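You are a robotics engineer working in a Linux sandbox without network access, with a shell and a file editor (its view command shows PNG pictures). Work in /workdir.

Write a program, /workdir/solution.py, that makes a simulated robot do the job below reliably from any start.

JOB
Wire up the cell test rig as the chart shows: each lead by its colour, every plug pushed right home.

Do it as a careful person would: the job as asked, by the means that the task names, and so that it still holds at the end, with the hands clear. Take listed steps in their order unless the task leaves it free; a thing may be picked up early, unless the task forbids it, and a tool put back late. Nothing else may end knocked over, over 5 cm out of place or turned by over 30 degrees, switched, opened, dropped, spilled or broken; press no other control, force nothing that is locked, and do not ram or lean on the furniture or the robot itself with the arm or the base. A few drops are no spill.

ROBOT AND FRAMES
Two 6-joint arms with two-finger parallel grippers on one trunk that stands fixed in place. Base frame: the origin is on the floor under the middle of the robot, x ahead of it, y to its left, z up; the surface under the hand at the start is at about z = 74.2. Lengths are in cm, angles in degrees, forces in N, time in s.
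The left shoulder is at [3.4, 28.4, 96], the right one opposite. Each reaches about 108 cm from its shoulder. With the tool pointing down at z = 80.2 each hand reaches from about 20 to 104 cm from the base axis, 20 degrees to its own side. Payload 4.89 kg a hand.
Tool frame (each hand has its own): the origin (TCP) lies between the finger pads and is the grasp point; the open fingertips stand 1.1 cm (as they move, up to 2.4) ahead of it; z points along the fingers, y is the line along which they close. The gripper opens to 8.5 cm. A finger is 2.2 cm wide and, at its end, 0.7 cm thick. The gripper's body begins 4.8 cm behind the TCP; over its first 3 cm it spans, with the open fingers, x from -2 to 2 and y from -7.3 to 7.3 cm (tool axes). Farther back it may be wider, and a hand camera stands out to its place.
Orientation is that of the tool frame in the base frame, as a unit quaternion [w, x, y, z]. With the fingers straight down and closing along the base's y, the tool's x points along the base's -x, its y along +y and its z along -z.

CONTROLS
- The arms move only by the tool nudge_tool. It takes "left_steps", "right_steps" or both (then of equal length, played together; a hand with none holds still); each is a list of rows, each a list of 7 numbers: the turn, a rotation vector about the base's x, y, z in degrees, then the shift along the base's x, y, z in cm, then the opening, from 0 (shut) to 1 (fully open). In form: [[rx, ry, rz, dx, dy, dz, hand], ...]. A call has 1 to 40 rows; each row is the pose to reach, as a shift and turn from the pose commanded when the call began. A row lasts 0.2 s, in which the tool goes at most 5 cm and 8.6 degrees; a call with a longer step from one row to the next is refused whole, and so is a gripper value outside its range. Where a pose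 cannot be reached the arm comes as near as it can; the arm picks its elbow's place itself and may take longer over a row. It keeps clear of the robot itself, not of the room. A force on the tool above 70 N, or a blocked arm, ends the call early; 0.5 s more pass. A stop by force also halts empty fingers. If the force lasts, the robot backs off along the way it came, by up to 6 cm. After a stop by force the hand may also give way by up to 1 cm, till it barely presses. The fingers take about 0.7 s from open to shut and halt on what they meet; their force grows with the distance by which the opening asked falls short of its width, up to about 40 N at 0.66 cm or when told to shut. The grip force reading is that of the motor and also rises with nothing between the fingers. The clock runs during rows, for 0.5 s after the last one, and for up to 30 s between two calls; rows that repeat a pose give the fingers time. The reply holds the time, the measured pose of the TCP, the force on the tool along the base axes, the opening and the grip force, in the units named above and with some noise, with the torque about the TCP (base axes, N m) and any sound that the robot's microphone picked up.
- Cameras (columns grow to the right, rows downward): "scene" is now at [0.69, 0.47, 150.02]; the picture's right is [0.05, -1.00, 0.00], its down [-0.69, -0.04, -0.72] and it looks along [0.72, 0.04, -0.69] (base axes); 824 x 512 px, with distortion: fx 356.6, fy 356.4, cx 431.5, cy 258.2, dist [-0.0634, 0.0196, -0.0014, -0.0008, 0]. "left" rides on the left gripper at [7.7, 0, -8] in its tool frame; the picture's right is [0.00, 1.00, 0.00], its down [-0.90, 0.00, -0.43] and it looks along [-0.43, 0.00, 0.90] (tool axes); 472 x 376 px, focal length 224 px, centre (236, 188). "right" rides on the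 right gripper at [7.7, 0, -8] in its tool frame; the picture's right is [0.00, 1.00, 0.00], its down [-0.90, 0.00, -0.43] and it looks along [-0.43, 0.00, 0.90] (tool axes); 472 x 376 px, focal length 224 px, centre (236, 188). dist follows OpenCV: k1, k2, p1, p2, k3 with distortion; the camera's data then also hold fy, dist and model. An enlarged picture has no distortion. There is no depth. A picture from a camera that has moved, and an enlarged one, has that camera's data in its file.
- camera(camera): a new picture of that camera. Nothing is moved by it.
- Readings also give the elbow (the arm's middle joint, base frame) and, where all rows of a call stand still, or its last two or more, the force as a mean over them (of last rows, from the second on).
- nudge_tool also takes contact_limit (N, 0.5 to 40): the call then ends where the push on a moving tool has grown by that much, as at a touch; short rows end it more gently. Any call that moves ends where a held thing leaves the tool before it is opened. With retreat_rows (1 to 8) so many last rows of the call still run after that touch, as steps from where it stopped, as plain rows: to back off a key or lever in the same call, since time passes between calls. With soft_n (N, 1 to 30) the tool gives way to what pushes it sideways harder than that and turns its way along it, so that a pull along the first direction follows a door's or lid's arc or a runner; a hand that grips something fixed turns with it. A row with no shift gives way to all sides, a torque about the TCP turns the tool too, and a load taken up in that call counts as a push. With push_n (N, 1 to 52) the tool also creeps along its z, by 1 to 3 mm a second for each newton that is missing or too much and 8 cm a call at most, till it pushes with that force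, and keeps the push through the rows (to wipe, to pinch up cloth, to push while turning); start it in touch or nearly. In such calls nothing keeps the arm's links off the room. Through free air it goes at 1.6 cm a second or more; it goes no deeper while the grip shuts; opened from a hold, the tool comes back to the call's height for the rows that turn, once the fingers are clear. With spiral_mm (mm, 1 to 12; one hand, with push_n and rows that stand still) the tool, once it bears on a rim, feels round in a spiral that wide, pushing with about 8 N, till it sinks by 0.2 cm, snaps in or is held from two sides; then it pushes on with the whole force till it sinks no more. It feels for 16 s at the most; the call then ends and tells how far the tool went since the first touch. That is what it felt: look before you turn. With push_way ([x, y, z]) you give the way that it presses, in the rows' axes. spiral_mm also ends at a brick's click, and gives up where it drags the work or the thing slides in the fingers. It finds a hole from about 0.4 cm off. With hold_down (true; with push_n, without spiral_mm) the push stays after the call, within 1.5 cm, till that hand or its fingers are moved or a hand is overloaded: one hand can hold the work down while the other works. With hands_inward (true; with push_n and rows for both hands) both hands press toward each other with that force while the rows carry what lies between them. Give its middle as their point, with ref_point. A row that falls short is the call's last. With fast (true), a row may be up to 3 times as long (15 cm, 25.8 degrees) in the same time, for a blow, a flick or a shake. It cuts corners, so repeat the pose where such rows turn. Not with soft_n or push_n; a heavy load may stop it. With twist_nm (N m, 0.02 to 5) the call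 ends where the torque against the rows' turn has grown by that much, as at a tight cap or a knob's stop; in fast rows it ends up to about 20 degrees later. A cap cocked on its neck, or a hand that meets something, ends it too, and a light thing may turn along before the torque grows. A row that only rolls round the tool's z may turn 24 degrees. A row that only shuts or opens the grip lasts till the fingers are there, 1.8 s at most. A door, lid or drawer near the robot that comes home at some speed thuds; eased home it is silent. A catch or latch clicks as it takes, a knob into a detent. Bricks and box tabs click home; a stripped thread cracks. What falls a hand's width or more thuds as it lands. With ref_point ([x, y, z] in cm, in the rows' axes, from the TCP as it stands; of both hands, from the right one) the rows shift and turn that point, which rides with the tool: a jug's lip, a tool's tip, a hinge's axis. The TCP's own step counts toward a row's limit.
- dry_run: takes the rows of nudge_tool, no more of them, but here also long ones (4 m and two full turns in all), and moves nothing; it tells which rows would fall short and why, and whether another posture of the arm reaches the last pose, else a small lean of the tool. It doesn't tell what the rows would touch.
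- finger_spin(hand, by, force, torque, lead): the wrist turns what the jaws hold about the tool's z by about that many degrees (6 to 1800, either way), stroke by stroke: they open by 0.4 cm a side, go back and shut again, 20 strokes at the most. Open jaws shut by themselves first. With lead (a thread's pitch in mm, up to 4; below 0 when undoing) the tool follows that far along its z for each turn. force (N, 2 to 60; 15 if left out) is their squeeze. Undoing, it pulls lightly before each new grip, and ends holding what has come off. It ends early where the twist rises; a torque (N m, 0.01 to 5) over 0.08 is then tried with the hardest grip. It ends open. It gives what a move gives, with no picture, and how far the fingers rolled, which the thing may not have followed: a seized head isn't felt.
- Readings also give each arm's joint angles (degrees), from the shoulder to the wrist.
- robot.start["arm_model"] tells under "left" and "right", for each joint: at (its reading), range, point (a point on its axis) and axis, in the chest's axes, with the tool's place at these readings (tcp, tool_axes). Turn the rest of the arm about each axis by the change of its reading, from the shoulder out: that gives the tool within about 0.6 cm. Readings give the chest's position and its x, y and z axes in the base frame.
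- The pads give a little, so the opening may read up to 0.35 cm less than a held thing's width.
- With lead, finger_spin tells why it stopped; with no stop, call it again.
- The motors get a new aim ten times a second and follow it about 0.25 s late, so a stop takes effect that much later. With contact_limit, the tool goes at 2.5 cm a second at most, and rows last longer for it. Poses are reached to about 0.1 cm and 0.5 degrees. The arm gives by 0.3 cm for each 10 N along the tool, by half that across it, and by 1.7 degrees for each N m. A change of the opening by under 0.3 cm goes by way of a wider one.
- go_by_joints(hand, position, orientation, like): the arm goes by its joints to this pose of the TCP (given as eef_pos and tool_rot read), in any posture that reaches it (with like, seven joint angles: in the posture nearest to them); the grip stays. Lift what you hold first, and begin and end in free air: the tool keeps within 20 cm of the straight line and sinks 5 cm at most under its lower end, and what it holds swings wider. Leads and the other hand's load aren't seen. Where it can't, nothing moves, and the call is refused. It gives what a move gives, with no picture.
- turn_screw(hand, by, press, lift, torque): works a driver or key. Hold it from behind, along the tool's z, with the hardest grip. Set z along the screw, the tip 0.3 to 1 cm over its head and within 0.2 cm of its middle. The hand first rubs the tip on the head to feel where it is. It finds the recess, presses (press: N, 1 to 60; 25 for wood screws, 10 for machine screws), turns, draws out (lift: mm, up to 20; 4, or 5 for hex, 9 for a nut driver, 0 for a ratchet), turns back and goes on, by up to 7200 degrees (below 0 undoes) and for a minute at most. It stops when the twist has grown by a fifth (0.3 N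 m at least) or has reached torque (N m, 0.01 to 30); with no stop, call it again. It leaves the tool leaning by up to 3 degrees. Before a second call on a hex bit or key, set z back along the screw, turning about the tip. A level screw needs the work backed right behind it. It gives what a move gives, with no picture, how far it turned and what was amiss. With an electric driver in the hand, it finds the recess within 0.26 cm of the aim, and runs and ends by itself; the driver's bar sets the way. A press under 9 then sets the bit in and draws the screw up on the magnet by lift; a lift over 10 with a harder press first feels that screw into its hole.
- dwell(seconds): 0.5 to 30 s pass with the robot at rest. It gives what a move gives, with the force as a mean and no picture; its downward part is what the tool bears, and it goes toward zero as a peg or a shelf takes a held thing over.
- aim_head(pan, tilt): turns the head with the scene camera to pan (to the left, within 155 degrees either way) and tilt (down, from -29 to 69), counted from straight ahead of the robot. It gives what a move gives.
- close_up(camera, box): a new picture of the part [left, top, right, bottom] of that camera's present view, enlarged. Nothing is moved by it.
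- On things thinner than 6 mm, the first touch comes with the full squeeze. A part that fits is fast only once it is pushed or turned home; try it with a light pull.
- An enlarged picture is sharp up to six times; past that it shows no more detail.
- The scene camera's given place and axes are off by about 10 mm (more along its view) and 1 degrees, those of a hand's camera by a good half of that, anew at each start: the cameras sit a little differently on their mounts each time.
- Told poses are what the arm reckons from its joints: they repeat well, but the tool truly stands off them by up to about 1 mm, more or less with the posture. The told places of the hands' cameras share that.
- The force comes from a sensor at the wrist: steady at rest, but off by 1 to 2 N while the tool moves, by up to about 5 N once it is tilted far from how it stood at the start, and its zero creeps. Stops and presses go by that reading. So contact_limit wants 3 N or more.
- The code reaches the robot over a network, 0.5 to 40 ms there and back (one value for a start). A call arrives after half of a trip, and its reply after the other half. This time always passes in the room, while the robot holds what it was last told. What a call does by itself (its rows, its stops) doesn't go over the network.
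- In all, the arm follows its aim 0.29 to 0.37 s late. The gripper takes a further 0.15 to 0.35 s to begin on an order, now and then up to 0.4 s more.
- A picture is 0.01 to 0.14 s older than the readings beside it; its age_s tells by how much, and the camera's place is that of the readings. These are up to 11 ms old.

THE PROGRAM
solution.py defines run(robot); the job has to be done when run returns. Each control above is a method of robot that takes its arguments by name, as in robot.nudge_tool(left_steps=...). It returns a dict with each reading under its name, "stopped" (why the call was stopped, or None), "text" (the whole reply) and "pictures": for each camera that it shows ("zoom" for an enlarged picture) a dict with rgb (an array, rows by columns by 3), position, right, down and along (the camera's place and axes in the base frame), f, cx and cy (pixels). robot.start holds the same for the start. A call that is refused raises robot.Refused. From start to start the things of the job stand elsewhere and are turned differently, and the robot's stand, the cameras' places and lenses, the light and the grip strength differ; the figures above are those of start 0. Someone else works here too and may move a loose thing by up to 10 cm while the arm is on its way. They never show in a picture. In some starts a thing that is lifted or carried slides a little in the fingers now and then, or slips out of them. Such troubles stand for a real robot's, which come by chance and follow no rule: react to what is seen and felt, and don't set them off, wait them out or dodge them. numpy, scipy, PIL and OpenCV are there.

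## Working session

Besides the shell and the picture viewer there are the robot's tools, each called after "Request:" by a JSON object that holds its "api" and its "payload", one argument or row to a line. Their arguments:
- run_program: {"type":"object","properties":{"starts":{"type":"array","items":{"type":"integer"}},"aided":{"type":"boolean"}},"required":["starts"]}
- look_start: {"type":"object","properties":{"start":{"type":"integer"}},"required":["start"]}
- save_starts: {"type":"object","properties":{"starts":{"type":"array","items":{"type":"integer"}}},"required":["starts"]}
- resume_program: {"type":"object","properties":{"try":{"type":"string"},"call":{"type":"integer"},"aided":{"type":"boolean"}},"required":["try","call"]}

Start 0 reads:
time_s: 0.0
left_eef_pos: [52.57, 19.54, 107.19]
left_tool_rot: [0.0, 0.0, 1.0, 0.0]
left_force: [0.0, 0.0, 0.0]
left_moment: [0.0, 0.0, 0.0]
left_width: 8.52
left_grip_force: 0.0
left_joint angles: [10.7, 1.8, 0.0, 98.6, 100.4, 90.0, 10.7]
left_elbow: [7.19, 41.09, 138.49]
right_eef_pos: [53.68, -16.12, 109.28]
right_tool_rot: [0.001, 0.0, 1.0, 0.001]
right_force: [0.0, 0.0, 0.0]
right_moment: [0.0, 0.0, 0.0]
right_width: 8.52
right_grip_force: 0.1
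right_joint angles: [14.2, 4.9, 0.0, 92.2, 97.2, 89.9, 14.2]
right_elbow: [9.39, -40.41, 138.31]
chest position: [-0.01, -0.0, 96.01]
chest axes: [[1.0, -0.0002, 0.0], [0.0002, 1.0, 0.0], [0.0, 0.0, 1.0]]
head pan, tilt: [2.9, 43.9]
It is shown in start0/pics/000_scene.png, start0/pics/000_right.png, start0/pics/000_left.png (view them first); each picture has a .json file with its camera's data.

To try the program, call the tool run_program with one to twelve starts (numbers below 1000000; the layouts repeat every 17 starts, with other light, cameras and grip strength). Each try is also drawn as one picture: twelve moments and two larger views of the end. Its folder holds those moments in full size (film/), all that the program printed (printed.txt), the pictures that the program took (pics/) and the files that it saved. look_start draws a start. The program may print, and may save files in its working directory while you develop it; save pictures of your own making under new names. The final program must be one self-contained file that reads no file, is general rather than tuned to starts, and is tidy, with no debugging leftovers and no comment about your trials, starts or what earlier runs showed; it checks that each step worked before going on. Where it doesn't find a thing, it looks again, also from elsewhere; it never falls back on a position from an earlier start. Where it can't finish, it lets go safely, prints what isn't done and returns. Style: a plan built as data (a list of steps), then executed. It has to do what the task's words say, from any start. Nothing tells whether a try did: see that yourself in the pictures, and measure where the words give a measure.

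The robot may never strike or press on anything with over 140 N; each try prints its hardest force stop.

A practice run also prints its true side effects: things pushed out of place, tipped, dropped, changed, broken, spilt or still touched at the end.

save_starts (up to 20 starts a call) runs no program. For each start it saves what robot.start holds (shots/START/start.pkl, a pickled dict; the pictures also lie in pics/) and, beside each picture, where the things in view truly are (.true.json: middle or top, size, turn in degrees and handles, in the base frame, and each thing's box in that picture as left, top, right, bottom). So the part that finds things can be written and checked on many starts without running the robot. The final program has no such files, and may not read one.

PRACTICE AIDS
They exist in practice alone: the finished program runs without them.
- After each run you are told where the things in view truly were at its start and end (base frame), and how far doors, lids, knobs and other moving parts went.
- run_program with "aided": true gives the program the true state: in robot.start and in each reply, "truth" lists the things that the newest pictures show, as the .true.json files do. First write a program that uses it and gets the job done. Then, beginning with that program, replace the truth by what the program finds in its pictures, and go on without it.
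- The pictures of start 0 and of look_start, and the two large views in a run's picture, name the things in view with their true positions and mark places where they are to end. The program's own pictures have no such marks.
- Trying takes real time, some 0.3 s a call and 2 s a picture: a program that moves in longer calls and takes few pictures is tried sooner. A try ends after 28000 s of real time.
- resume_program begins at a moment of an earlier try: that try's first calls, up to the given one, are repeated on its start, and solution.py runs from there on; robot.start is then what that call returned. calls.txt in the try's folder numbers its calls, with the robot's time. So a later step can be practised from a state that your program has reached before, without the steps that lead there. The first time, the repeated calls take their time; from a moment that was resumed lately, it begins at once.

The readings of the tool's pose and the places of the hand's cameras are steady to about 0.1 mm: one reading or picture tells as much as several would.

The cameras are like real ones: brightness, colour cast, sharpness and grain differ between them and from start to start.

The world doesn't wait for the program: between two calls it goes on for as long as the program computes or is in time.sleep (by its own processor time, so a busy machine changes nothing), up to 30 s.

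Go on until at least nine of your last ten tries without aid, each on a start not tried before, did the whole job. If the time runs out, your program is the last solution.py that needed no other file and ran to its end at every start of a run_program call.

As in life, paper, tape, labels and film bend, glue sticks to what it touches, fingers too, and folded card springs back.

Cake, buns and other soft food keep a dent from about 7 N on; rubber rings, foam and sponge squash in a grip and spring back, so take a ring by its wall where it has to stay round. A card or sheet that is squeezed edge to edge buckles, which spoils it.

```bash
cd /workdir; ls -laR . | head -50; cat start0/pics/*.json; nproc; free -g; python3 -c "import cv2, scipy, numpy; print(cv2.__version__, scipy.__version__, numpy.__version__)"
```

```text
.:
total 16
drwxr-xr-x  4 agent agent 4096 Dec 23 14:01 .
drwxr-xr-x 22 root  root  4096 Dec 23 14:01 ..
drwxr-xr-x  2 agent agent 4096 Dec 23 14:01 pics
drwxr-xr-x  3 agent agent 4096 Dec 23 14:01 start0

./pics:
total 8
drwxr-xr-x 2 agent agent 4096 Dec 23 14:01 .
drwxr-xr-x 4 agent agent 4096 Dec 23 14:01 ..

./start0:
total 12
drwxr-xr-x 3 agent agent 4096 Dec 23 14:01 .
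drwxr-xr-x 4 agent agent 4096 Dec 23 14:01 ..
drwxr-xr-x 2 agent agent 4096 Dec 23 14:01 pics

./start0/pics:
total 1032
drwxr-xr-x 2 agent agent   4096 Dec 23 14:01 .
drwxr-xr-x 3 agent agent   4096 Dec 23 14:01 ..
-rw-r--r-- 1 agent agent    195 Jan  1  1970 000_left.json
-rw-r--r-- 1 agent agent 261377 Jan  1  1970 000_left.png
-rw-r--r-- 1 agent agent    192 Jan  1  1970 000_right.json
-rw-r--r-- 1 agent agent 202539 Jan  1  1970 000_right.png
-rw-r--r-- 1 agent agent    274 Jan  1  1970 000_scene.json
-rw-r--r-- 1 agent agent 569323 Jan  1  1970 000_scene.png
{"position": [44.87, 19.54, 115.22], "right": [0.0005, 1.0, -0.0003], "down": [0.9019, -0.0003, 0.4319], "along": [0.4319, -0.0005, -0.9019], "f": 224.2, "cx": 236.0, "cy": 188.0, "age_s": 0.093}{"position": [45.91, -16.1, 117.34], "right": [0.0005, 1.0, 0.001], "down": [0.9016, -0.0008, 0.4326], "along": [0.4326, 0.0006, -0.9016], "f": 224.2, "cx": 236.0, "cy": 188.0, "age_s": 0.118}{"position": [0.69, 0.47, 150.02], "right": [0.0508, -0.9987, 0.0], "down": [-0.6925, -0.0352, -0.7205], "along": [0.7196, 0.0366, -0.6934], "f": 356.6, "cx": 431.5, "cy": 258.2, "fy": 356.4, "dist": [-0.0634, 0.0196, -0.0014, -0.0008, 0], "model": "radial", "age_s": 0.102}2
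               total        used        free      shared  buff/cache   available
Mem:               3           0           3           0           0           3
Swap:              0           0           0
4.12.0 1.16.1 2.3.5
```

View /workdir/start0/pics/000_scene.png

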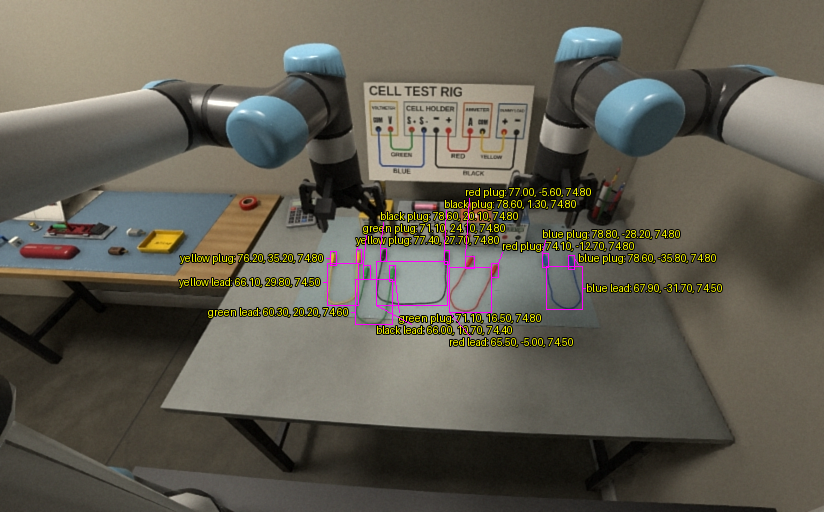

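View /workdir/start0/pics/000_right.png

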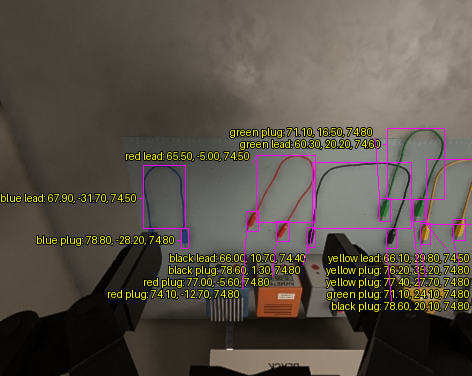

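View /workdir/start0/pics/000_left.png

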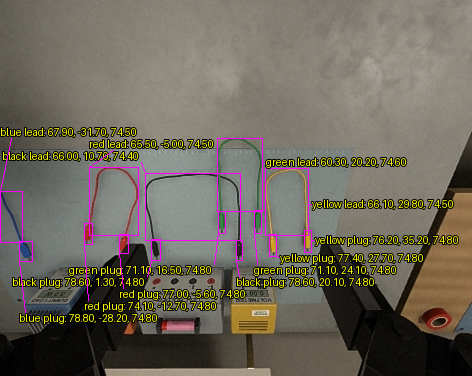

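Request:
{"api": "save_starts", "payload": {
  "starts": [0,1,2,3,4,5,6,7,8,9,10,11,12,13,14,15,16]
}}

```text
shots/0: start.pkl, pics/000_scene.true.json, pics/000_right.true.json, pics/000_left.true.json
shots/1: start.pkl, pics/000_scene.true.json, pics/000_right.true.json, pics/000_left.true.json
shots/2: start.pkl, pics/000_scene.true.json, pics/000_right.true.json, pics/000_left.true.json
shots/3: start.pkl, pics/000_scene.true.json, pics/000_right.true.json, pics/000_left.true.json
shots/4: start.pkl, pics/000_scene.true.json, pics/000_right.true.json, pics/000_left.true.json
shots/5: start.pkl, pics/000_scene.true.json, pics/000_right.true.json, pics/000_left.true.json
shots/6: start.pkl, pics/000_scene.true.json, pics/000_right.true.json, pics/000_left.true.json
shots/7: start.pkl, pics/000_scene.true.json, pics/000_right.true.json, pics/000_left.true.json
shots/8: start.pkl, pics/000_scene.true.json, pics/000_right.true.json, pics/000_left.true.json
shots/9: start.pkl, pics/000_scene.true.json, pics/000_right.true.json, pics/000_left.true.json
shots/10: start.pkl, pics/000_scene.true.json, pics/000_right.true.json, pics/000_left.true.json
shots/11: start.pkl, pics/000_scene.true.json, pics/000_right.true.json, pics/000_left.true.json
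shots/12: start.pkl, pics/000_scene.true.json, pics/000_right.true.json, pics/000_left.true.json
shots/13: start.pkl, pics/000_scene.true.json, pics/000_right.true.json, pics/000_left.true.json
shots/14: start.pkl, pics/000_scene.true.json, pics/000_right.true.json, pics/000_left.true.json
shots/15: start.pkl, pics/000_scene.true.json, pics/000_right.true.json, pics/000_left.true.json
shots/16: start.pkl, pics/000_scene.true.json, pics/000_right.true.json, pics/000_left.true.json
```

```bash
cd /workdir; ls shots/0 shots/0/pics; cat shots/0/pics/000_scene.true.json; echo; cat shots/0/pics/000_left.true.json; python3 -c "
import pickle
d=pickle.load(open('shots/0/start.pkl','rb'))
for k,v in d.items():
    if k=='pictures':
        for c,p in v.items(): print(c,{a:(b if a!='rgb' else b.shape) for a,b in p.items()})
    else: print(k,repr(v))
"
```

```text
shots/0:
pics
start.pkl

shots/0/pics:
000_left.json
000_left.png
000_left.true.json
000_right.json
000_right.png
000_right.true.json
000_scene.json
000_scene.png
000_scene.true.json
{"time_s": 0.0, "things": [{"name": "yellow lead", "centre": [66.1, 29.8, 74.5], "corners": [[74.7, 27.3, 74.8], [73.6, 34.8, 74.8], [59.9, 31.6, 74.4], [61.6, 25.9, 74.4]], "top_z": 74.8, "box": [327, 263, 358, 305]}, {"name": "yellow plug", "centre": [76.2, 35.2, 74.8], "size": [1.4, 1.2, 5.7], "yaw": -81.0, "tilt": 90, "foot_top_z": [74.2, 75.4], "box": [330, 251, 336, 265]}, {"name": "yellow plug", "centre": [77.4, 27.7, 74.8], "size": [1.4, 1.2, 5.7], "yaw": -81.0, "tilt": 90, "foot_top_z": [74.2, 75.4], "box": [356, 249, 361, 263]}, {"name": "green lead", "centre": [60.3, 20.2, 74.6], "corners": [[68.5, 16.4, 74.8], [68.4, 24.0, 74.8], [55.3, 23.1, 74.4], [54.4, 17.4, 74.5]], "top_z": 74.8, "box": [355, 279, 392, 324]}, {"name": "green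 plug", "centre": [71.1, 24.1, 74.8], "size": [1.4, 1.2, 5.7], "yaw": -90.0, "tilt": 90, "foot_top_z": [74.2, 75.4], "box": [363, 265, 370, 279]}, {"name": "green plug", "centre": [71.1, 16.5, 74.8], "size": [1.4, 1.2, 5.7], "yaw": -90.0, "tilt": 90, "foot_top_z": [74.2, 75.4], "box": [389, 265, 395, 281]}, {"name": "black lead", "centre": [66.0, 10.7, 74.4], "corners": [[75.9, 1.3, 74.8], [76.0, 20.1, 74.8], [62.2, 18.9, 74.4], [62.2, 2.7, 74.4]], "top_z": 74.8, "box": [376, 261, 447, 305]}, {"name": "black plug", "centre": [78.6, 20.1, 74.8], "size": [1.4, 1.2, 5.7], "yaw": -90.0, "tilt": 90, "foot_top_z": [74.2, 75.4], "box": [380, 248, 386, 261]}, {"name": "black plug", "centre": [78.6, 1.3, 74.8], "size": [1.4, 1.2, 5.7], "yaw": -90.0, "tilt": 90, "foot_top_z": [74.2, 75.4], "box": [444, 250, 449, 264]}, {"name": "red lead", "centre": [65.5, -5.0, 74.5], "corners": [[74.6, -4.6, 74.8], [62.2, -0.5, 74.4], [59.4, -5.7, 74.4], [71.7, -11.7, 74.8]], "top_z": 74.8, "box": [449, 267, 491, 312]}, {"name": "red plug", "centre": [77.0, -5.6, 74.8], "size": [1.4, 1.2, 5.7], "yaw": -112.0, "tilt": 90, "foot_top_z": [74.2, 75.4], "box": [465, 256, 474, 268]}, {"name": "red plug", "centre": [74.1, -12.7, 74.8], "size": [1.4, 1.2, 5.7], "yaw": -112.0, "tilt": 90, "foot_top_z": [74.2, 75.4], "box": [491, 263, 498, 277]}, {"name": "blue lead", "centre": [67.9, -31.7, 74.5], "corners": [[76.0, -35.7, 74.8], [76.2, -28.1, 74.8], [62.3, -29.0, 74.4], [62.4, -33.9, 74.4]], "top_z": 74.8, "box": [546, 266, 582, 309]}, {"name": "blue plug", "centre": [78.8, -28.2, 74.8], "size": [1.4, 1.2, 5.7], "yaw": -91.0, "tilt": 90, "foot_top_z": [74.2, 75.4], "box": [542, 253, 548, 267]}, {"name": "blue plug", "centre": [78.6, -35.8, 74.8], "size": [1.4, 1.2, 5.7], "yaw": -91.0, "tilt": 90, "foot_top_z":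 [74.2, 75.4], "box": [568, 255, 574, 269]}]}
{"time_s": 0.0, "things": [{"name": "yellow lead", "centre": [66.1, 29.8, 74.5], "corners": [[74.7, 27.3, 74.8], [73.6, 34.8, 74.8], [59.9, 31.6, 74.4], [61.6, 25.9, 74.4]], "top_z": 74.8, "box": [265, 168, 308, 235]}, {"name": "yellow plug", "centre": [76.2, 35.2, 74.8], "size": [1.4, 1.2, 5.7], "yaw": -81.0, "tilt": 90, "foot_top_z": [74.2, 75.4], "box": [304, 230, 311, 252]}, {"name": "yellow plug", "centre": [77.4, 27.7, 74.8], "size": [1.4, 1.2, 5.7], "yaw": -81.0, "tilt": 90, "foot_top_z": [74.2, 75.4], "box": [269, 234, 276, 256]}, {"name": "green lead", "centre": [60.3, 20.2, 74.6], "corners": [[68.5, 16.4, 74.8], [68.4, 24.0, 74.8], [55.3, 23.1, 74.4], [54.4, 17.4, 74.5]], "top_z": 74.8, "box": [217, 138, 262, 211]}, {"name": "green plug", "centre": [71.1, 24.1, 74.8], "size": [1.4, 1.2, 5.7], "yaw": -90.0, "tilt": 90, "foot_top_z": [74.2, 75.4], "box": [254, 210, 261, 233]}, {"name": "green plug", "centre": [71.1, 16.5, 74.8], "size": [1.4, 1.2, 5.7], "yaw": -90.0, "tilt": 90, "foot_top_z": [74.2, 75.4], "box": [218, 211, 225, 233]}, {"name": "black lead", "centre": [66.0, 10.7, 74.4], "corners": [[75.9, 1.3, 74.8], [76.0, 20.1, 74.8], [62.2, 18.9, 74.4], [62.2, 2.7, 74.4]], "top_z": 74.8, "box": [145, 173, 240, 240]}, {"name": "black plug", "centre": [78.6, 20.1, 74.8], "size": [1.4, 1.2, 5.7], "yaw": -90.0, "tilt": 90, "foot_top_z": [74.2, 75.4], "box": [236, 240, 242, 260]}, {"name": "black plug", "centre": [78.6, 1.3, 74.8], "size": [1.4, 1.2, 5.7], "yaw": -90.0, "tilt": 90, "foot_top_z": [74.2, 75.4], "box": [151, 239, 160, 260]}, {"name": "red lead", "centre": [65.5, -5.0, 74.5], "corners": [[74.6, -4.6, 74.8], [62.2, -0.5, 74.4], [59.4, -5.7, 74.4], [71.7, -11.7, 74.8]], "top_z": 74.8, "box": [89, 167, 138, 235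]}, {"name": "red plug", "centre": [77.0, -5.6, 74.8], "size": [1.4, 1.2, 5.7], "yaw": -112.0, "tilt": 90, "foot_top_z": [74.2, 75.4], "box": [119, 234, 128, 253]}, {"name": "red plug", "centre": [74.1, -12.7, 74.8], "size": [1.4, 1.2, 5.7], "yaw": -112.0, "tilt": 90, "foot_top_z": [74.2, 75.4], "box": [84, 223, 92, 244]}, {"name": "blue lead", "centre": [67.9, -31.7, 74.5], "corners": [[76.0, -35.7, 74.8], [76.2, -28.1, 74.8], [62.3, -29.0, 74.4], [62.4, -33.9, 74.4]], "top_z": 74.8, "box": [0, 191, 22, 242]}, {"name": "blue plug", "centre": [78.8, -28.2, 74.8], "size": [1.4, 1.2, 5.7], "yaw": -91.0, "tilt": 90, "foot_top_z": [74.2, 75.4], "box": [19, 241, 32, 261]}, {"name": "blue plug", "centre": [78.6, -35.8, 74.8], "size": [1.4, 1.2, 5.7], "yaw": -91.0, "tilt": 90, "foot_top_z": [74.2, 75.4]}]}stopped None
text 'time_s: 0.0\nleft_eef_pos: [52.57, 19.54, 107.19]\nleft_tool_rot: [0.0, 0.0, 1.0, 0.0]\nleft_force: [0.0, 0.0, 0.0]\nleft_moment: [0.0, 0.0, 0.0]\nleft_width: 8.52\nleft_grip_force: 0.0\nleft_joint angles: [10.7, 1.8, 0.0, 98.6, 100.4, 90.0, 10.7]\nleft_elbow: [7.19, 41.09, 138.49]\nright_eef_pos: [53.68, -16.12, 109.28]\nright_tool_rot: [0.001, 0.0, 1.0, 0.001]\nright_force: [0.0, 0.0, 0.0]\nright_moment: [0.0, 0.0, 0.0]\nright_width: 8.52\nright_grip_force: 0.1\nright_joint angles: [14.2, 4.9, 0.0, 92.2, 97.2, 89.9, 14.2]\nright_elbow: [9.39, -40.41, 138.31]\nchest position: [-0.01, -0.0, 96.01]\nchest axes: [[1.0, -0.0002, 0.0], [0.0002, 1.0, 0.0], [0.0, 0.0, 1.0]]\nhead pan, tilt: [2.9, 43.9]'
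time_s 0.0
left_eef_pos [52.57, 19.54, 107.19]
left_tool_rot [0.0, 0.0, 1.0, 0.0]
left_force [0.0, 0.0, 0.0]
left_moment [0.0, 0.0, 0.0]
left_width 8.52
left_grip_force 0.0
left_joint angles [10.7, 1.8, 0.0, 98.6, 100.4, 90.0, 10.7]
left_elbow [7.19, 41.09, 138.49]
right_eef_pos [53.68, -16.12, 109.28]
right_tool_rot [0.001, 0.0, 1.0, 0.001]
right_force [0.0, 0.0, 0.0]
right_moment [0.0, 0.0, 0.0]
right_width 8.52
right_grip_force 0.1
right_joint angles [14.2, 4.9, 0.0, 92.2, 97.2, 89.9, 14.2]
right_elbow [9.39, -40.41, 138.31]
chest position [-0.01, -0.0, 96.01]
chest axes [[1.0, -0.0002, 0.0], [0.0002, 1.0, 0.0], [0.0, 0.0, 1.0]]
head pan, tilt [2.9, 43.9]
scene {'position': array([  0.69,   0.47, 150.02]), 'right': array([ 0.0508, -0.9987,  0.    ]), 'down': array([-0.6925, -0.0352, -0.7205]), 'along': array([ 0.7196,  0.0366, -0.6934]), 'f': 356.6, 'cx': 431.5, 'cy': 258.2, 'fy': 356.4, 'dist': array([-0.0634,  0.0196, -0.0014, -0.0008,  0.    ]), 'model': 'radial', 'age_s': 0.102, 'rgb': (512, 824, 3)}
right {'position': array([ 45.91, -16.1 , 117.34]), 'right': array([5.e-04, 1.e+00, 1.e-03]), 'down': array([ 9.016e-01, -8.000e-04,  4.326e-01]), 'along': array([ 4.326e-01,  6.000e-04, -9.016e-01]), 'f': 224.2, 'cx': 236.0, 'cy': 188.0, 'age_s': 0.118, 'rgb': (376, 472, 3)}
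left {'position': array([ 44.87,  19.54, 115.22]), 'right': array([ 5.e-04,  1.e+00, -3.e-04]), 'down': array([ 9.019e-01, -3.000e-04,  4.319e-01]), 'along': array([ 4.319e-01, -5.000e-04, -9.019e-01]), 'f': 224.2, 'cx': 236.0, 'cy': 188.0, 'age_s': 0.093, 'rgb': (376, 472, 3)}
arm_model {'left': {'at': [10.71, 1.84, 0.0, 98.58, 100.41, 89.99, 10.69], 'range': [[-170.0, 170.0], [-95.0, 112.0], [0.0, 0.0], [2.0, 164.0], [-66.0, 273.0], [-170.0, 170.0], [-175.0, 175.0]], 'point': [[6.0, 42.0, 0.0], [3.43, 28.44, 0.0], [3.43, 28.44, 0.0], [7.21, 41.06, 42.48], [45.09, 33.89, 35.39], [42.73, 21.41, 35.39], [52.56, 19.55, 25.39]], 'axis': [[0.0, 0.0, -1.0], [0.1859, 0.9826, 0.0], [0.0, 0.0, 0.0], [0.1859, 0.9826, 0.0], [-0.1859, -0.9826, 0.0], [0.9826, -0.1859, -0.0001], [0.0001, 0.0001, 1.0]], 'slides': [False, False, False, False, False, False, False], 'tcp': [52.55, 19.55, 11.18], 'tool_axes': [[-1.0, 0.0005, 0.0001], [0.0005, 1.0, -0.0001], [-0.0001, -0.0001, -1.0]]}, 'right': {'at': [14.18, 4.92, 0.0, 92.23, 97.22, 89.95, 14.21], 'range': [[-170.0, 170.0], [-95.0, 112.0], [0.0, 0.0], [2.0, 164.0], [-66.0, 273.0], [-170.0, 170.0], [-175.0, 175.0]], 'point': [[6.0, -42.0, 0.0], [2.62, -28.62, 0.0], [2.62, -28.62, 0.0], [9.36, -40.43, 42.34], [47.07, -30.9, 37.46], [43.96, -18.58, 37.46], [53.67, -16.12, 27.47]], 'axis': [[0.0, 0.0, 1.0], [-0.245, 0.9695, 0.0], [0.0, 0.0, 0.0], [-0.245, 0.9695, 0.0], [0.245, -0.9695, 0.0], [-0.9695, -0.245, -0.0012], [0.0009, 0.0012, -1.0]], 'slides': [False, False, False, False, False, False, False], 'tcp': [53.68, -16.11, 13.27], 'tool_axes': [[-1.0, 0.0005, -0.0009], [0.0005, 1.0, 0.0012], [0.0009, 0.0012, -1.0]]}}
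```

View /workdir/shots/0/pics/000_scene.png

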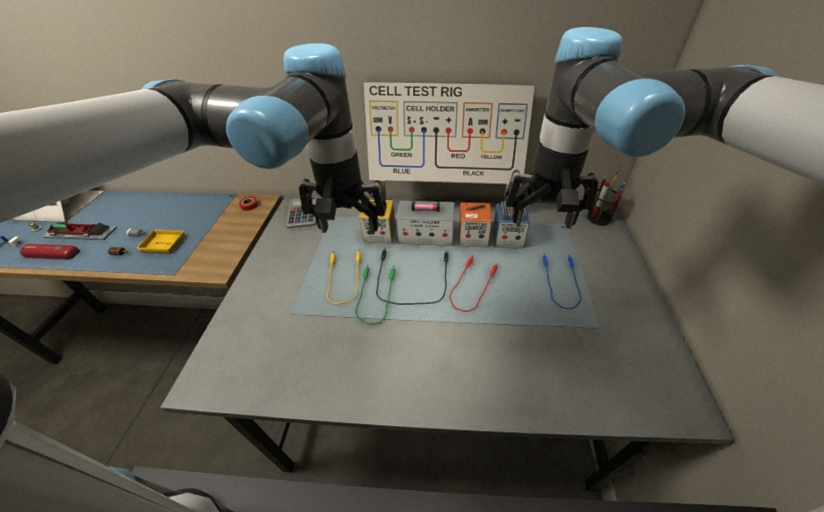

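```bash
cd /workdir; mkdir -p v; python3 -c "
import cv2, numpy as np
ims=[]
for s in range(17):
    im=cv2.imread(f'shots/{s}/pics/000_scene.png')
    c=im[30:370,200:700].copy()
    c=cv2.resize(c,None,fx=1.6,fy=1.6,interpolation=cv2.INTER_CUBIC)
    cv2.putText(c,str(s),(10,40),0,1.2,(0,255,255),2)
    ims.append(c)
ims.append(ims[0]*0)
for k in range(3):
    g=ims[k*6:k*6+6]
    cv2.imwrite(f'v/m{k}.png',np.vstack([np.hstack(g[i:i+2]) for i in (0,2,4)]))
"
python3 -c "
import pickle,json
for s in range(17):
    d=pickle.load(open(f'/workdir/shots/{s}/start.pkl','rb'))
    print(s,d['left_eef_pos'],d['right_eef_pos'],d['chest position'],d['head pan, tilt'],d['pictures']['scene']['position'], d['pictures']['left']['f'],d['pictures']['right']['f'],d['pictures']['scene']['f'])
    t=json.load(open(f'/workdir/shots/{s}/pics/000_scene.true.json'))
    print('   ',[(x['name'][:3],x['centre'],x['yaw']) for x in t['things'] if 'plug' in x['name']], [x['name'] for x in t['things'] if 'plug' not in x['name'] and 'lead' not in x['name']])
"
```

```text
0 [52.57, 19.54, 107.19] [53.68, -16.12, 109.28] [-0.01, -0.0, 96.01] [2.9, 43.9] [  0.69   0.47 150.02] 224.2 224.2 356.6
    [('yel', [76.2, 35.2, 74.8], -81.0), ('yel', [77.4, 27.7, 74.8], -81.0), ('gre', [71.1, 24.1, 74.8], -90.0), ('gre', [71.1, 16.5, 74.8], -90.0), ('bla', [78.6, 20.1, 74.8], -90.0), ('bla', [78.6, 1.3, 74.8], -90.0), ('red', [77.0, -5.6, 74.8], -112.0), ('red', [74.1, -12.7, 74.8], -112.0), ('blu', [78.8, -28.2, 74.8], -91.0), ('blu', [78.6, -35.8, 74.8], -91.0)] []
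1 [48.42, 28.18, 114.18] [60.54, -26.7, 113.82] [-0.01, 0.01, 95.99] [-0.6, 45.4] [ 5.6000e-01 -1.0000e-01  1.4977e+02] 224.2 224.2 447.7
    [('yel', [72.0, 33.7, 74.8], -121.0), ('yel', [68.2, 27.2, 74.8], -121.0), ('gre', [76.1, 21.8, 74.8], -82.0), ('gre', [77.2, 14.4, 74.8], -86.0), ('bla', [77.4, 9.2, 74.8], -115.0), ('bla', [69.1, -7.7, 74.8], -116.0), ('red', [72.5, -12.2, 74.8], -88.0), ('red', [72.8, -19.8, 74.8], -88.0), ('blu', [77.7, -29.2, 74.8], -117.0), ('blu', [74.3, -35.9, 74.8], -117.0)] []
2 [54.67, 12.39, 111.78] [57.12, -26.26, 107.11] [-0.02, -0.01, 96.0] [-14.9, 50.5] [ -0.29  -2.22 148.97] 224.2 224.2 373.0
    [('yel', [70.5, 25.7, 74.8], -103.0), ('yel', [68.8, 18.3, 74.8], -103.0), ('gre', [70.7, 14.2, 74.8], -94.0), ('gre', [70.2, 6.6, 74.8], -94.0), ('bla', [65.2, 0.9, 74.8], -88.0), ('bla', [65.7, -17.9, 74.8], -88.0), ('red', [70.4, -23.7, 74.8], -109.0), ('red', [67.9, -30.8, 74.8], -109.0), ('blu', [69.3, -39.9, 74.8], -58.0), ('blu', [73.3, -46.3, 74.8], -58.0)] []
3 [63.03, 31.19, 112.75] [57.29, -32.85, 108.89] [0.01, 0.02, 95.99] [-0.5, 44.3] [ 6.7000e-01 -8.0000e-02  1.4995e+02] 224.2 224.2 403.4
    [('yel', [72.6, 22.0, 74.8], -100.0), ('yel', [71.3, 14.5, 74.8], -100.0), ('gre', [73.4, 10.2, 74.8], -96.0), ('gre', [71.7, 2.4, 74.9], -96.0), ('bla', [82.0, 7.2, 74.8], -89.0), ('bla', [82.5, -11.6, 74.8], -88.0), ('red', [70.5, -9.4, 74.9], -88.0), ('red', [70.8, -17.0, 74.8], -88.0), ('blu', [75.4, -23.4, 74.8], -96.0), ('blu', [74.6, -31.0, 74.8], -96.0)] []
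4 [62.61, 32.89, 110.33] [54.86, -22.7, 114.38] [-0.0, -0.0, 95.99] [-2.3, 42.7] [  0.82  -0.37 150.21] 224.2 224.2 370.4
    [('yel', [92.4, 40.9, 74.8], -80.0), ('yel', [93.7, 33.4, 74.8], -80.0), ('gre', [82.3, 22.2, 74.8], -72.0), ('gre', [84.6, 15.0, 74.8], -72.0), ('bla', [74.9, 11.4, 74.8], -68.0), ('bla', [81.9, -6.1, 74.8], -68.0), ('red', [82.6, -11.9, 74.8], -92.0), ('red', [82.3, -19.4, 74.8], -93.0), ('blu', [78.5, -27.7, 74.8], -80.0), ('blu', [79.9, -35.2, 74.8], -80.0)] []
5 [54.74, 12.06, 109.56] [62.79, -31.31, 113.88] [0.0, 0.0, 95.99] [-2.6, 47.4] [  0.35  -0.41 149.47] 224.2 224.2 381.5
    [('yel', [72.7, 24.7, 74.8], -102.0), ('yel', [71.1, 17.3, 74.8], -102.0), ('gre', [71.3, 12.7, 74.8], -104.0), ('gre', [69.5, 5.3, 74.8], -104.0), ('bla', [67.8, 0.6, 74.8], -105.0), ('bla', [63.0, -17.6, 74.8], -105.0), ('red', [71.7, -15.3, 74.8], -111.0), ('red', [69.0, -22.4, 74.8], -111.0), ('blu', [61.2, -33.8, 74.8], -84.0), ('blu', [62.0, -41.3, 74.8], -84.0)] []
6 [70.35, 37.07, 104.23] [53.06, -17.98, 111.32] [-0.0, -0.01, 95.99] [-1.5, 46.0] [  0.49  -0.24 149.67] 224.2 224.2 354.3
    [('yel', [67.8, 34.5, 74.8], -74.0), ('yel', [69.9, 27.2, 74.8], -74.0), ('gre', [69.1, 21.8, 74.8], -86.0), ('gre', [69.5, 14.0, 74.8], -86.0), ('bla', [79.3, 15.7, 74.8], -92.0), ('bla', [78.7, -3.1, 74.8], -92.0), ('red', [77.9, -8.0, 74.8], -87.0), ('red', [78.2, -15.6, 74.8], -87.0), ('blu', [79.7, -28.1, 74.8], -106.0), ('blu', [77.7, -35.4, 74.8], -106.0)] ['calculator']
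7 [53.92, 15.19, 110.69] [50.24, -24.87, 108.17] [-0.0, -0.0, 96.0] [1.7, 49.6] [1.2000e-01 2.5000e-01 1.4912e+02] 224.2 224.2 342.3
    [('yel', [63.7, 27.0, 74.8], -84.0), ('yel', [64.5, 19.5, 74.8], -84.0), ('gre', [62.8, 5.0, 74.8], -94.0), ('gre', [62.3, -2.6, 74.8], -94.0), ('bla', [68.2, 1.0, 74.8], -86.0), ('bla', [69.5, -17.7, 74.8], -86.0), ('red', [56.2, -15.6, 74.8], -64.0), ('red', [59.5, -22.5, 74.8], -65.0), ('blu', [69.9, -35.2, 74.8], -116.0), ('blu', [66.5, -42.0, 74.8], -116.0)] []
8 [62.12, 28.86, 106.84] [58.01, -23.15, 103.78] [0.0, -0.0, 96.01] [5.3, 47.5] [  0.31   0.83 149.45] 224.2 224.2 376.7
    [('yel', [69.6, 38.6, 74.8], -117.0), ('yel', [66.1, 31.8, 74.8], -117.0), ('gre', [64.7, 23.4, 74.8], -61.0), ('gre', [68.4, 16.7, 74.8], -61.0), ('bla', [71.0, 2.9, 74.8], -87.0), ('bla', [71.9, -15.8, 74.8], -87.0), ('red', [62.4, -4.9, 74.8], -95.0), ('red', [61.8, -12.7, 74.8], -94.0), ('blu', [80.7, -31.9, 74.8], -89.0), ('blu', [80.8, -39.5, 74.6], -89.0)] []
9 [66.39, 29.11, 105.75] [53.4, -16.75, 113.97] [0.0, -0.01, 96.0] [1.6, 44.3] [  0.66   0.26 149.96] 224.2 224.2 469.5
    [('yel', [86.6, 41.3, 74.8], -122.0), ('yel', [82.6, 34.8, 74.8], -122.0), ('gre', [71.4, 23.4, 74.8], -103.0), ('gre', [69.7, 16.0, 74.8], -103.0), ('bla', [77.9, 13.8, 74.8], -99.0), ('bla', [75.0, -4.8, 74.8], -99.0), ('red', [72.7, -11.5, 74.8], -79.0), ('red', [74.1, -19.0, 74.8], -79.0), ('blu', [68.4, -24.8, 74.8], -53.0), ('blu', [73.0, -30.9, 74.8], -53.0)] []
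10 [51.7, 21.62, 113.86] [62.47, -25.37, 113.1] [0.02, 0.01, 95.99] [-0.1, 45.5] [ 5.5000e-01 -2.0000e-02  1.4976e+02] 224.2 224.2 380.6
    [('yel', [85.6, 39.3, 74.8], -79.0), ('yel', [87.1, 31.9, 74.8], -79.0), ('gre', [78.5, 15.0, 74.8], -94.0), ('gre', [78.0, 7.5, 74.8], -94.0), ('bla', [76.3, 11.5, 74.8], -87.0), ('bla', [77.4, -7.3, 74.8], -87.0), ('red', [65.8, -10.8, 74.8], -73.0), ('red', [68.1, -18.2, 74.9], -71.0), ('blu', [78.8, -17.7, 74.8], -103.0), ('blu', [77.1, -25.1, 74.8], -103.0)] []
11 [67.07, 24.38, 106.92] [60.45, -19.61, 105.55] [0.0, 0.01, 96.0] [1.3, 44.0] [  0.69   0.21 149.99] 224.2 224.2 349.6
    [('yel', [74.7, 39.7, 74.8], -100.0), ('yel', [72.4, 33.7, 74.8], -104.0), ('gre', [78.8, 25.9, 74.8], -105.0), ('gre', [75.8, 18.8, 74.8], -112.0), ('bla', [76.9, 10.5, 74.8], -104.0), ('bla', [72.3, -7.7, 74.8], -104.0), ('red', [75.8, -12.9, 74.8], -105.0), ('red', [73.8, -20.2, 74.8], -105.0), ('blu', [84.9, -31.2, 74.8], -100.0), ('blu', [83.6, -38.8, 74.8], -100.0)] []
12 [60.75, 25.77, 105.13] [53.95, -15.21, 105.33] [0.01, -0.0, 95.99] [3.9, 44.1] [  0.67   0.63 149.99] 224.2 224.2 343.4
    [('yel', [94.2, 40.1, 74.8], -90.0), ('yel', [94.3, 32.5, 74.8], -90.0), ('gre', [75.1, 14.9, 74.8], -91.0), ('gre', [75.0, 7.2, 74.8], -91.0), ('bla', [82.8, 11.0, 74.8], -120.0), ('bla', [73.4, -5.3, 74.8], -120.0), ('red', [79.9, -11.4, 74.8], -105.0), ('red', [78.0, -18.7, 74.8], -105.0), ('blu', [79.7, -28.0, 74.8], -72.0), ('blu', [82.0, -35.2, 74.8], -72.0)] []
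13 [58.86, 14.96, 103.69] [67.01, -32.46, 108.08] [-0.01, -0.0, 96.01] [-3.9, 46.4] [  0.44  -0.62 149.62] 224.2 224.2 449.1
    [('yel', [77.1, 30.9, 74.8], -68.0), ('yel', [80.0, 23.9, 74.8], -68.0), ('gre', [73.9, 16.4, 74.8], -115.0), ('gre', [70.6, 9.5, 74.8], -115.0), ('bla', [70.3, 1.8, 74.8], -113.0), ('bla', [63.0, -15.6, 74.8], -113.0), ('red', [69.8, -22.7, 74.8], -124.0), ('red', [65.6, -29.1, 74.8], -124.0), ('blu', [73.7, -36.1, 74.8], -65.0), ('blu', [76.9, -42.9, 74.8], -65.0)] ['pencil']
14 [57.91, 19.46, 108.59] [52.7, -19.15, 111.58] [-0.02, 0.01, 95.98] [7.1, 33.9] [  1.44   1.24 151.71] 224.2 224.2 447.8
    [('yel', [86.4, 36.3, 74.8], -72.0), ('yel', [88.2, 28.8, 74.8], -72.0), ('gre', [81.0, 19.9, 74.8], -120.0), ('gre', [76.8, 13.6, 74.8], -122.0), ('bla', [79.4, 5.0, 74.8], -93.0), ('bla', [78.6, -13.8, 74.8], -93.0), ('red', [80.9, -18.6, 74.8], -91.0), ('red', [80.8, -26.2, 74.8], -91.0), ('blu', [84.7, -35.0, 74.8], -91.0), ('blu', [84.6, -42.7, 74.8], -91.0)] []
15 [53.51, 16.74, 114.33] [63.56, -30.93, 108.39] [0.01, 0.01, 96.0] [-0.8, 46.3] [ 4.6000e-01 -1.2000e-01  1.4962e+02] 224.2 224.2 417.5
    [('yel', [77.3, 29.9, 74.8], -117.0), ('yel', [73.8, 23.2, 74.8], -117.0), ('gre', [71.0, 15.1, 74.8], -81.0), ('gre', [72.2, 7.6, 74.8], -81.0), ('bla', [68.4, 1.2, 74.8], -76.0), ('bla', [72.9, -17.0, 74.8], -76.0), ('red', [64.0, -21.2, 74.8], -82.0), ('red', [64.9, -28.8, 74.8], -82.0), ('blu', [65.5, -32.7, 74.8], -90.0), ('blu', [65.5, -40.3, 74.8], -90.0)] []
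16 [53.79, 15.77, 112.74] [55.03, -30.05, 106.13] [-0.0, 0.0, 96.0] [0.0, 46.8] [  0.42  -0.   149.56] 224.2 224.2 454.1
    [('yel', [73.7, 37.1, 74.8], -59.0), ('yel', [77.5, 30.5, 74.8], -59.0), ('gre', [74.1, 19.5, 74.8], -99.0), ('gre', [72.9, 12.0, 74.8], -99.0), ('bla', [65.5, 5.3, 74.8], -73.0), ('bla', [69.9, -13.1, 74.8], -80.0), ('red', [73.4, -16.8, 74.8], -90.0), ('red', [73.0, -24.4, 74.8], -94.0), ('blu', [78.1, -34.5, 74.8], -97.0), ('blu', [77.1, -42.1, 74.8], -97.0)] []
```

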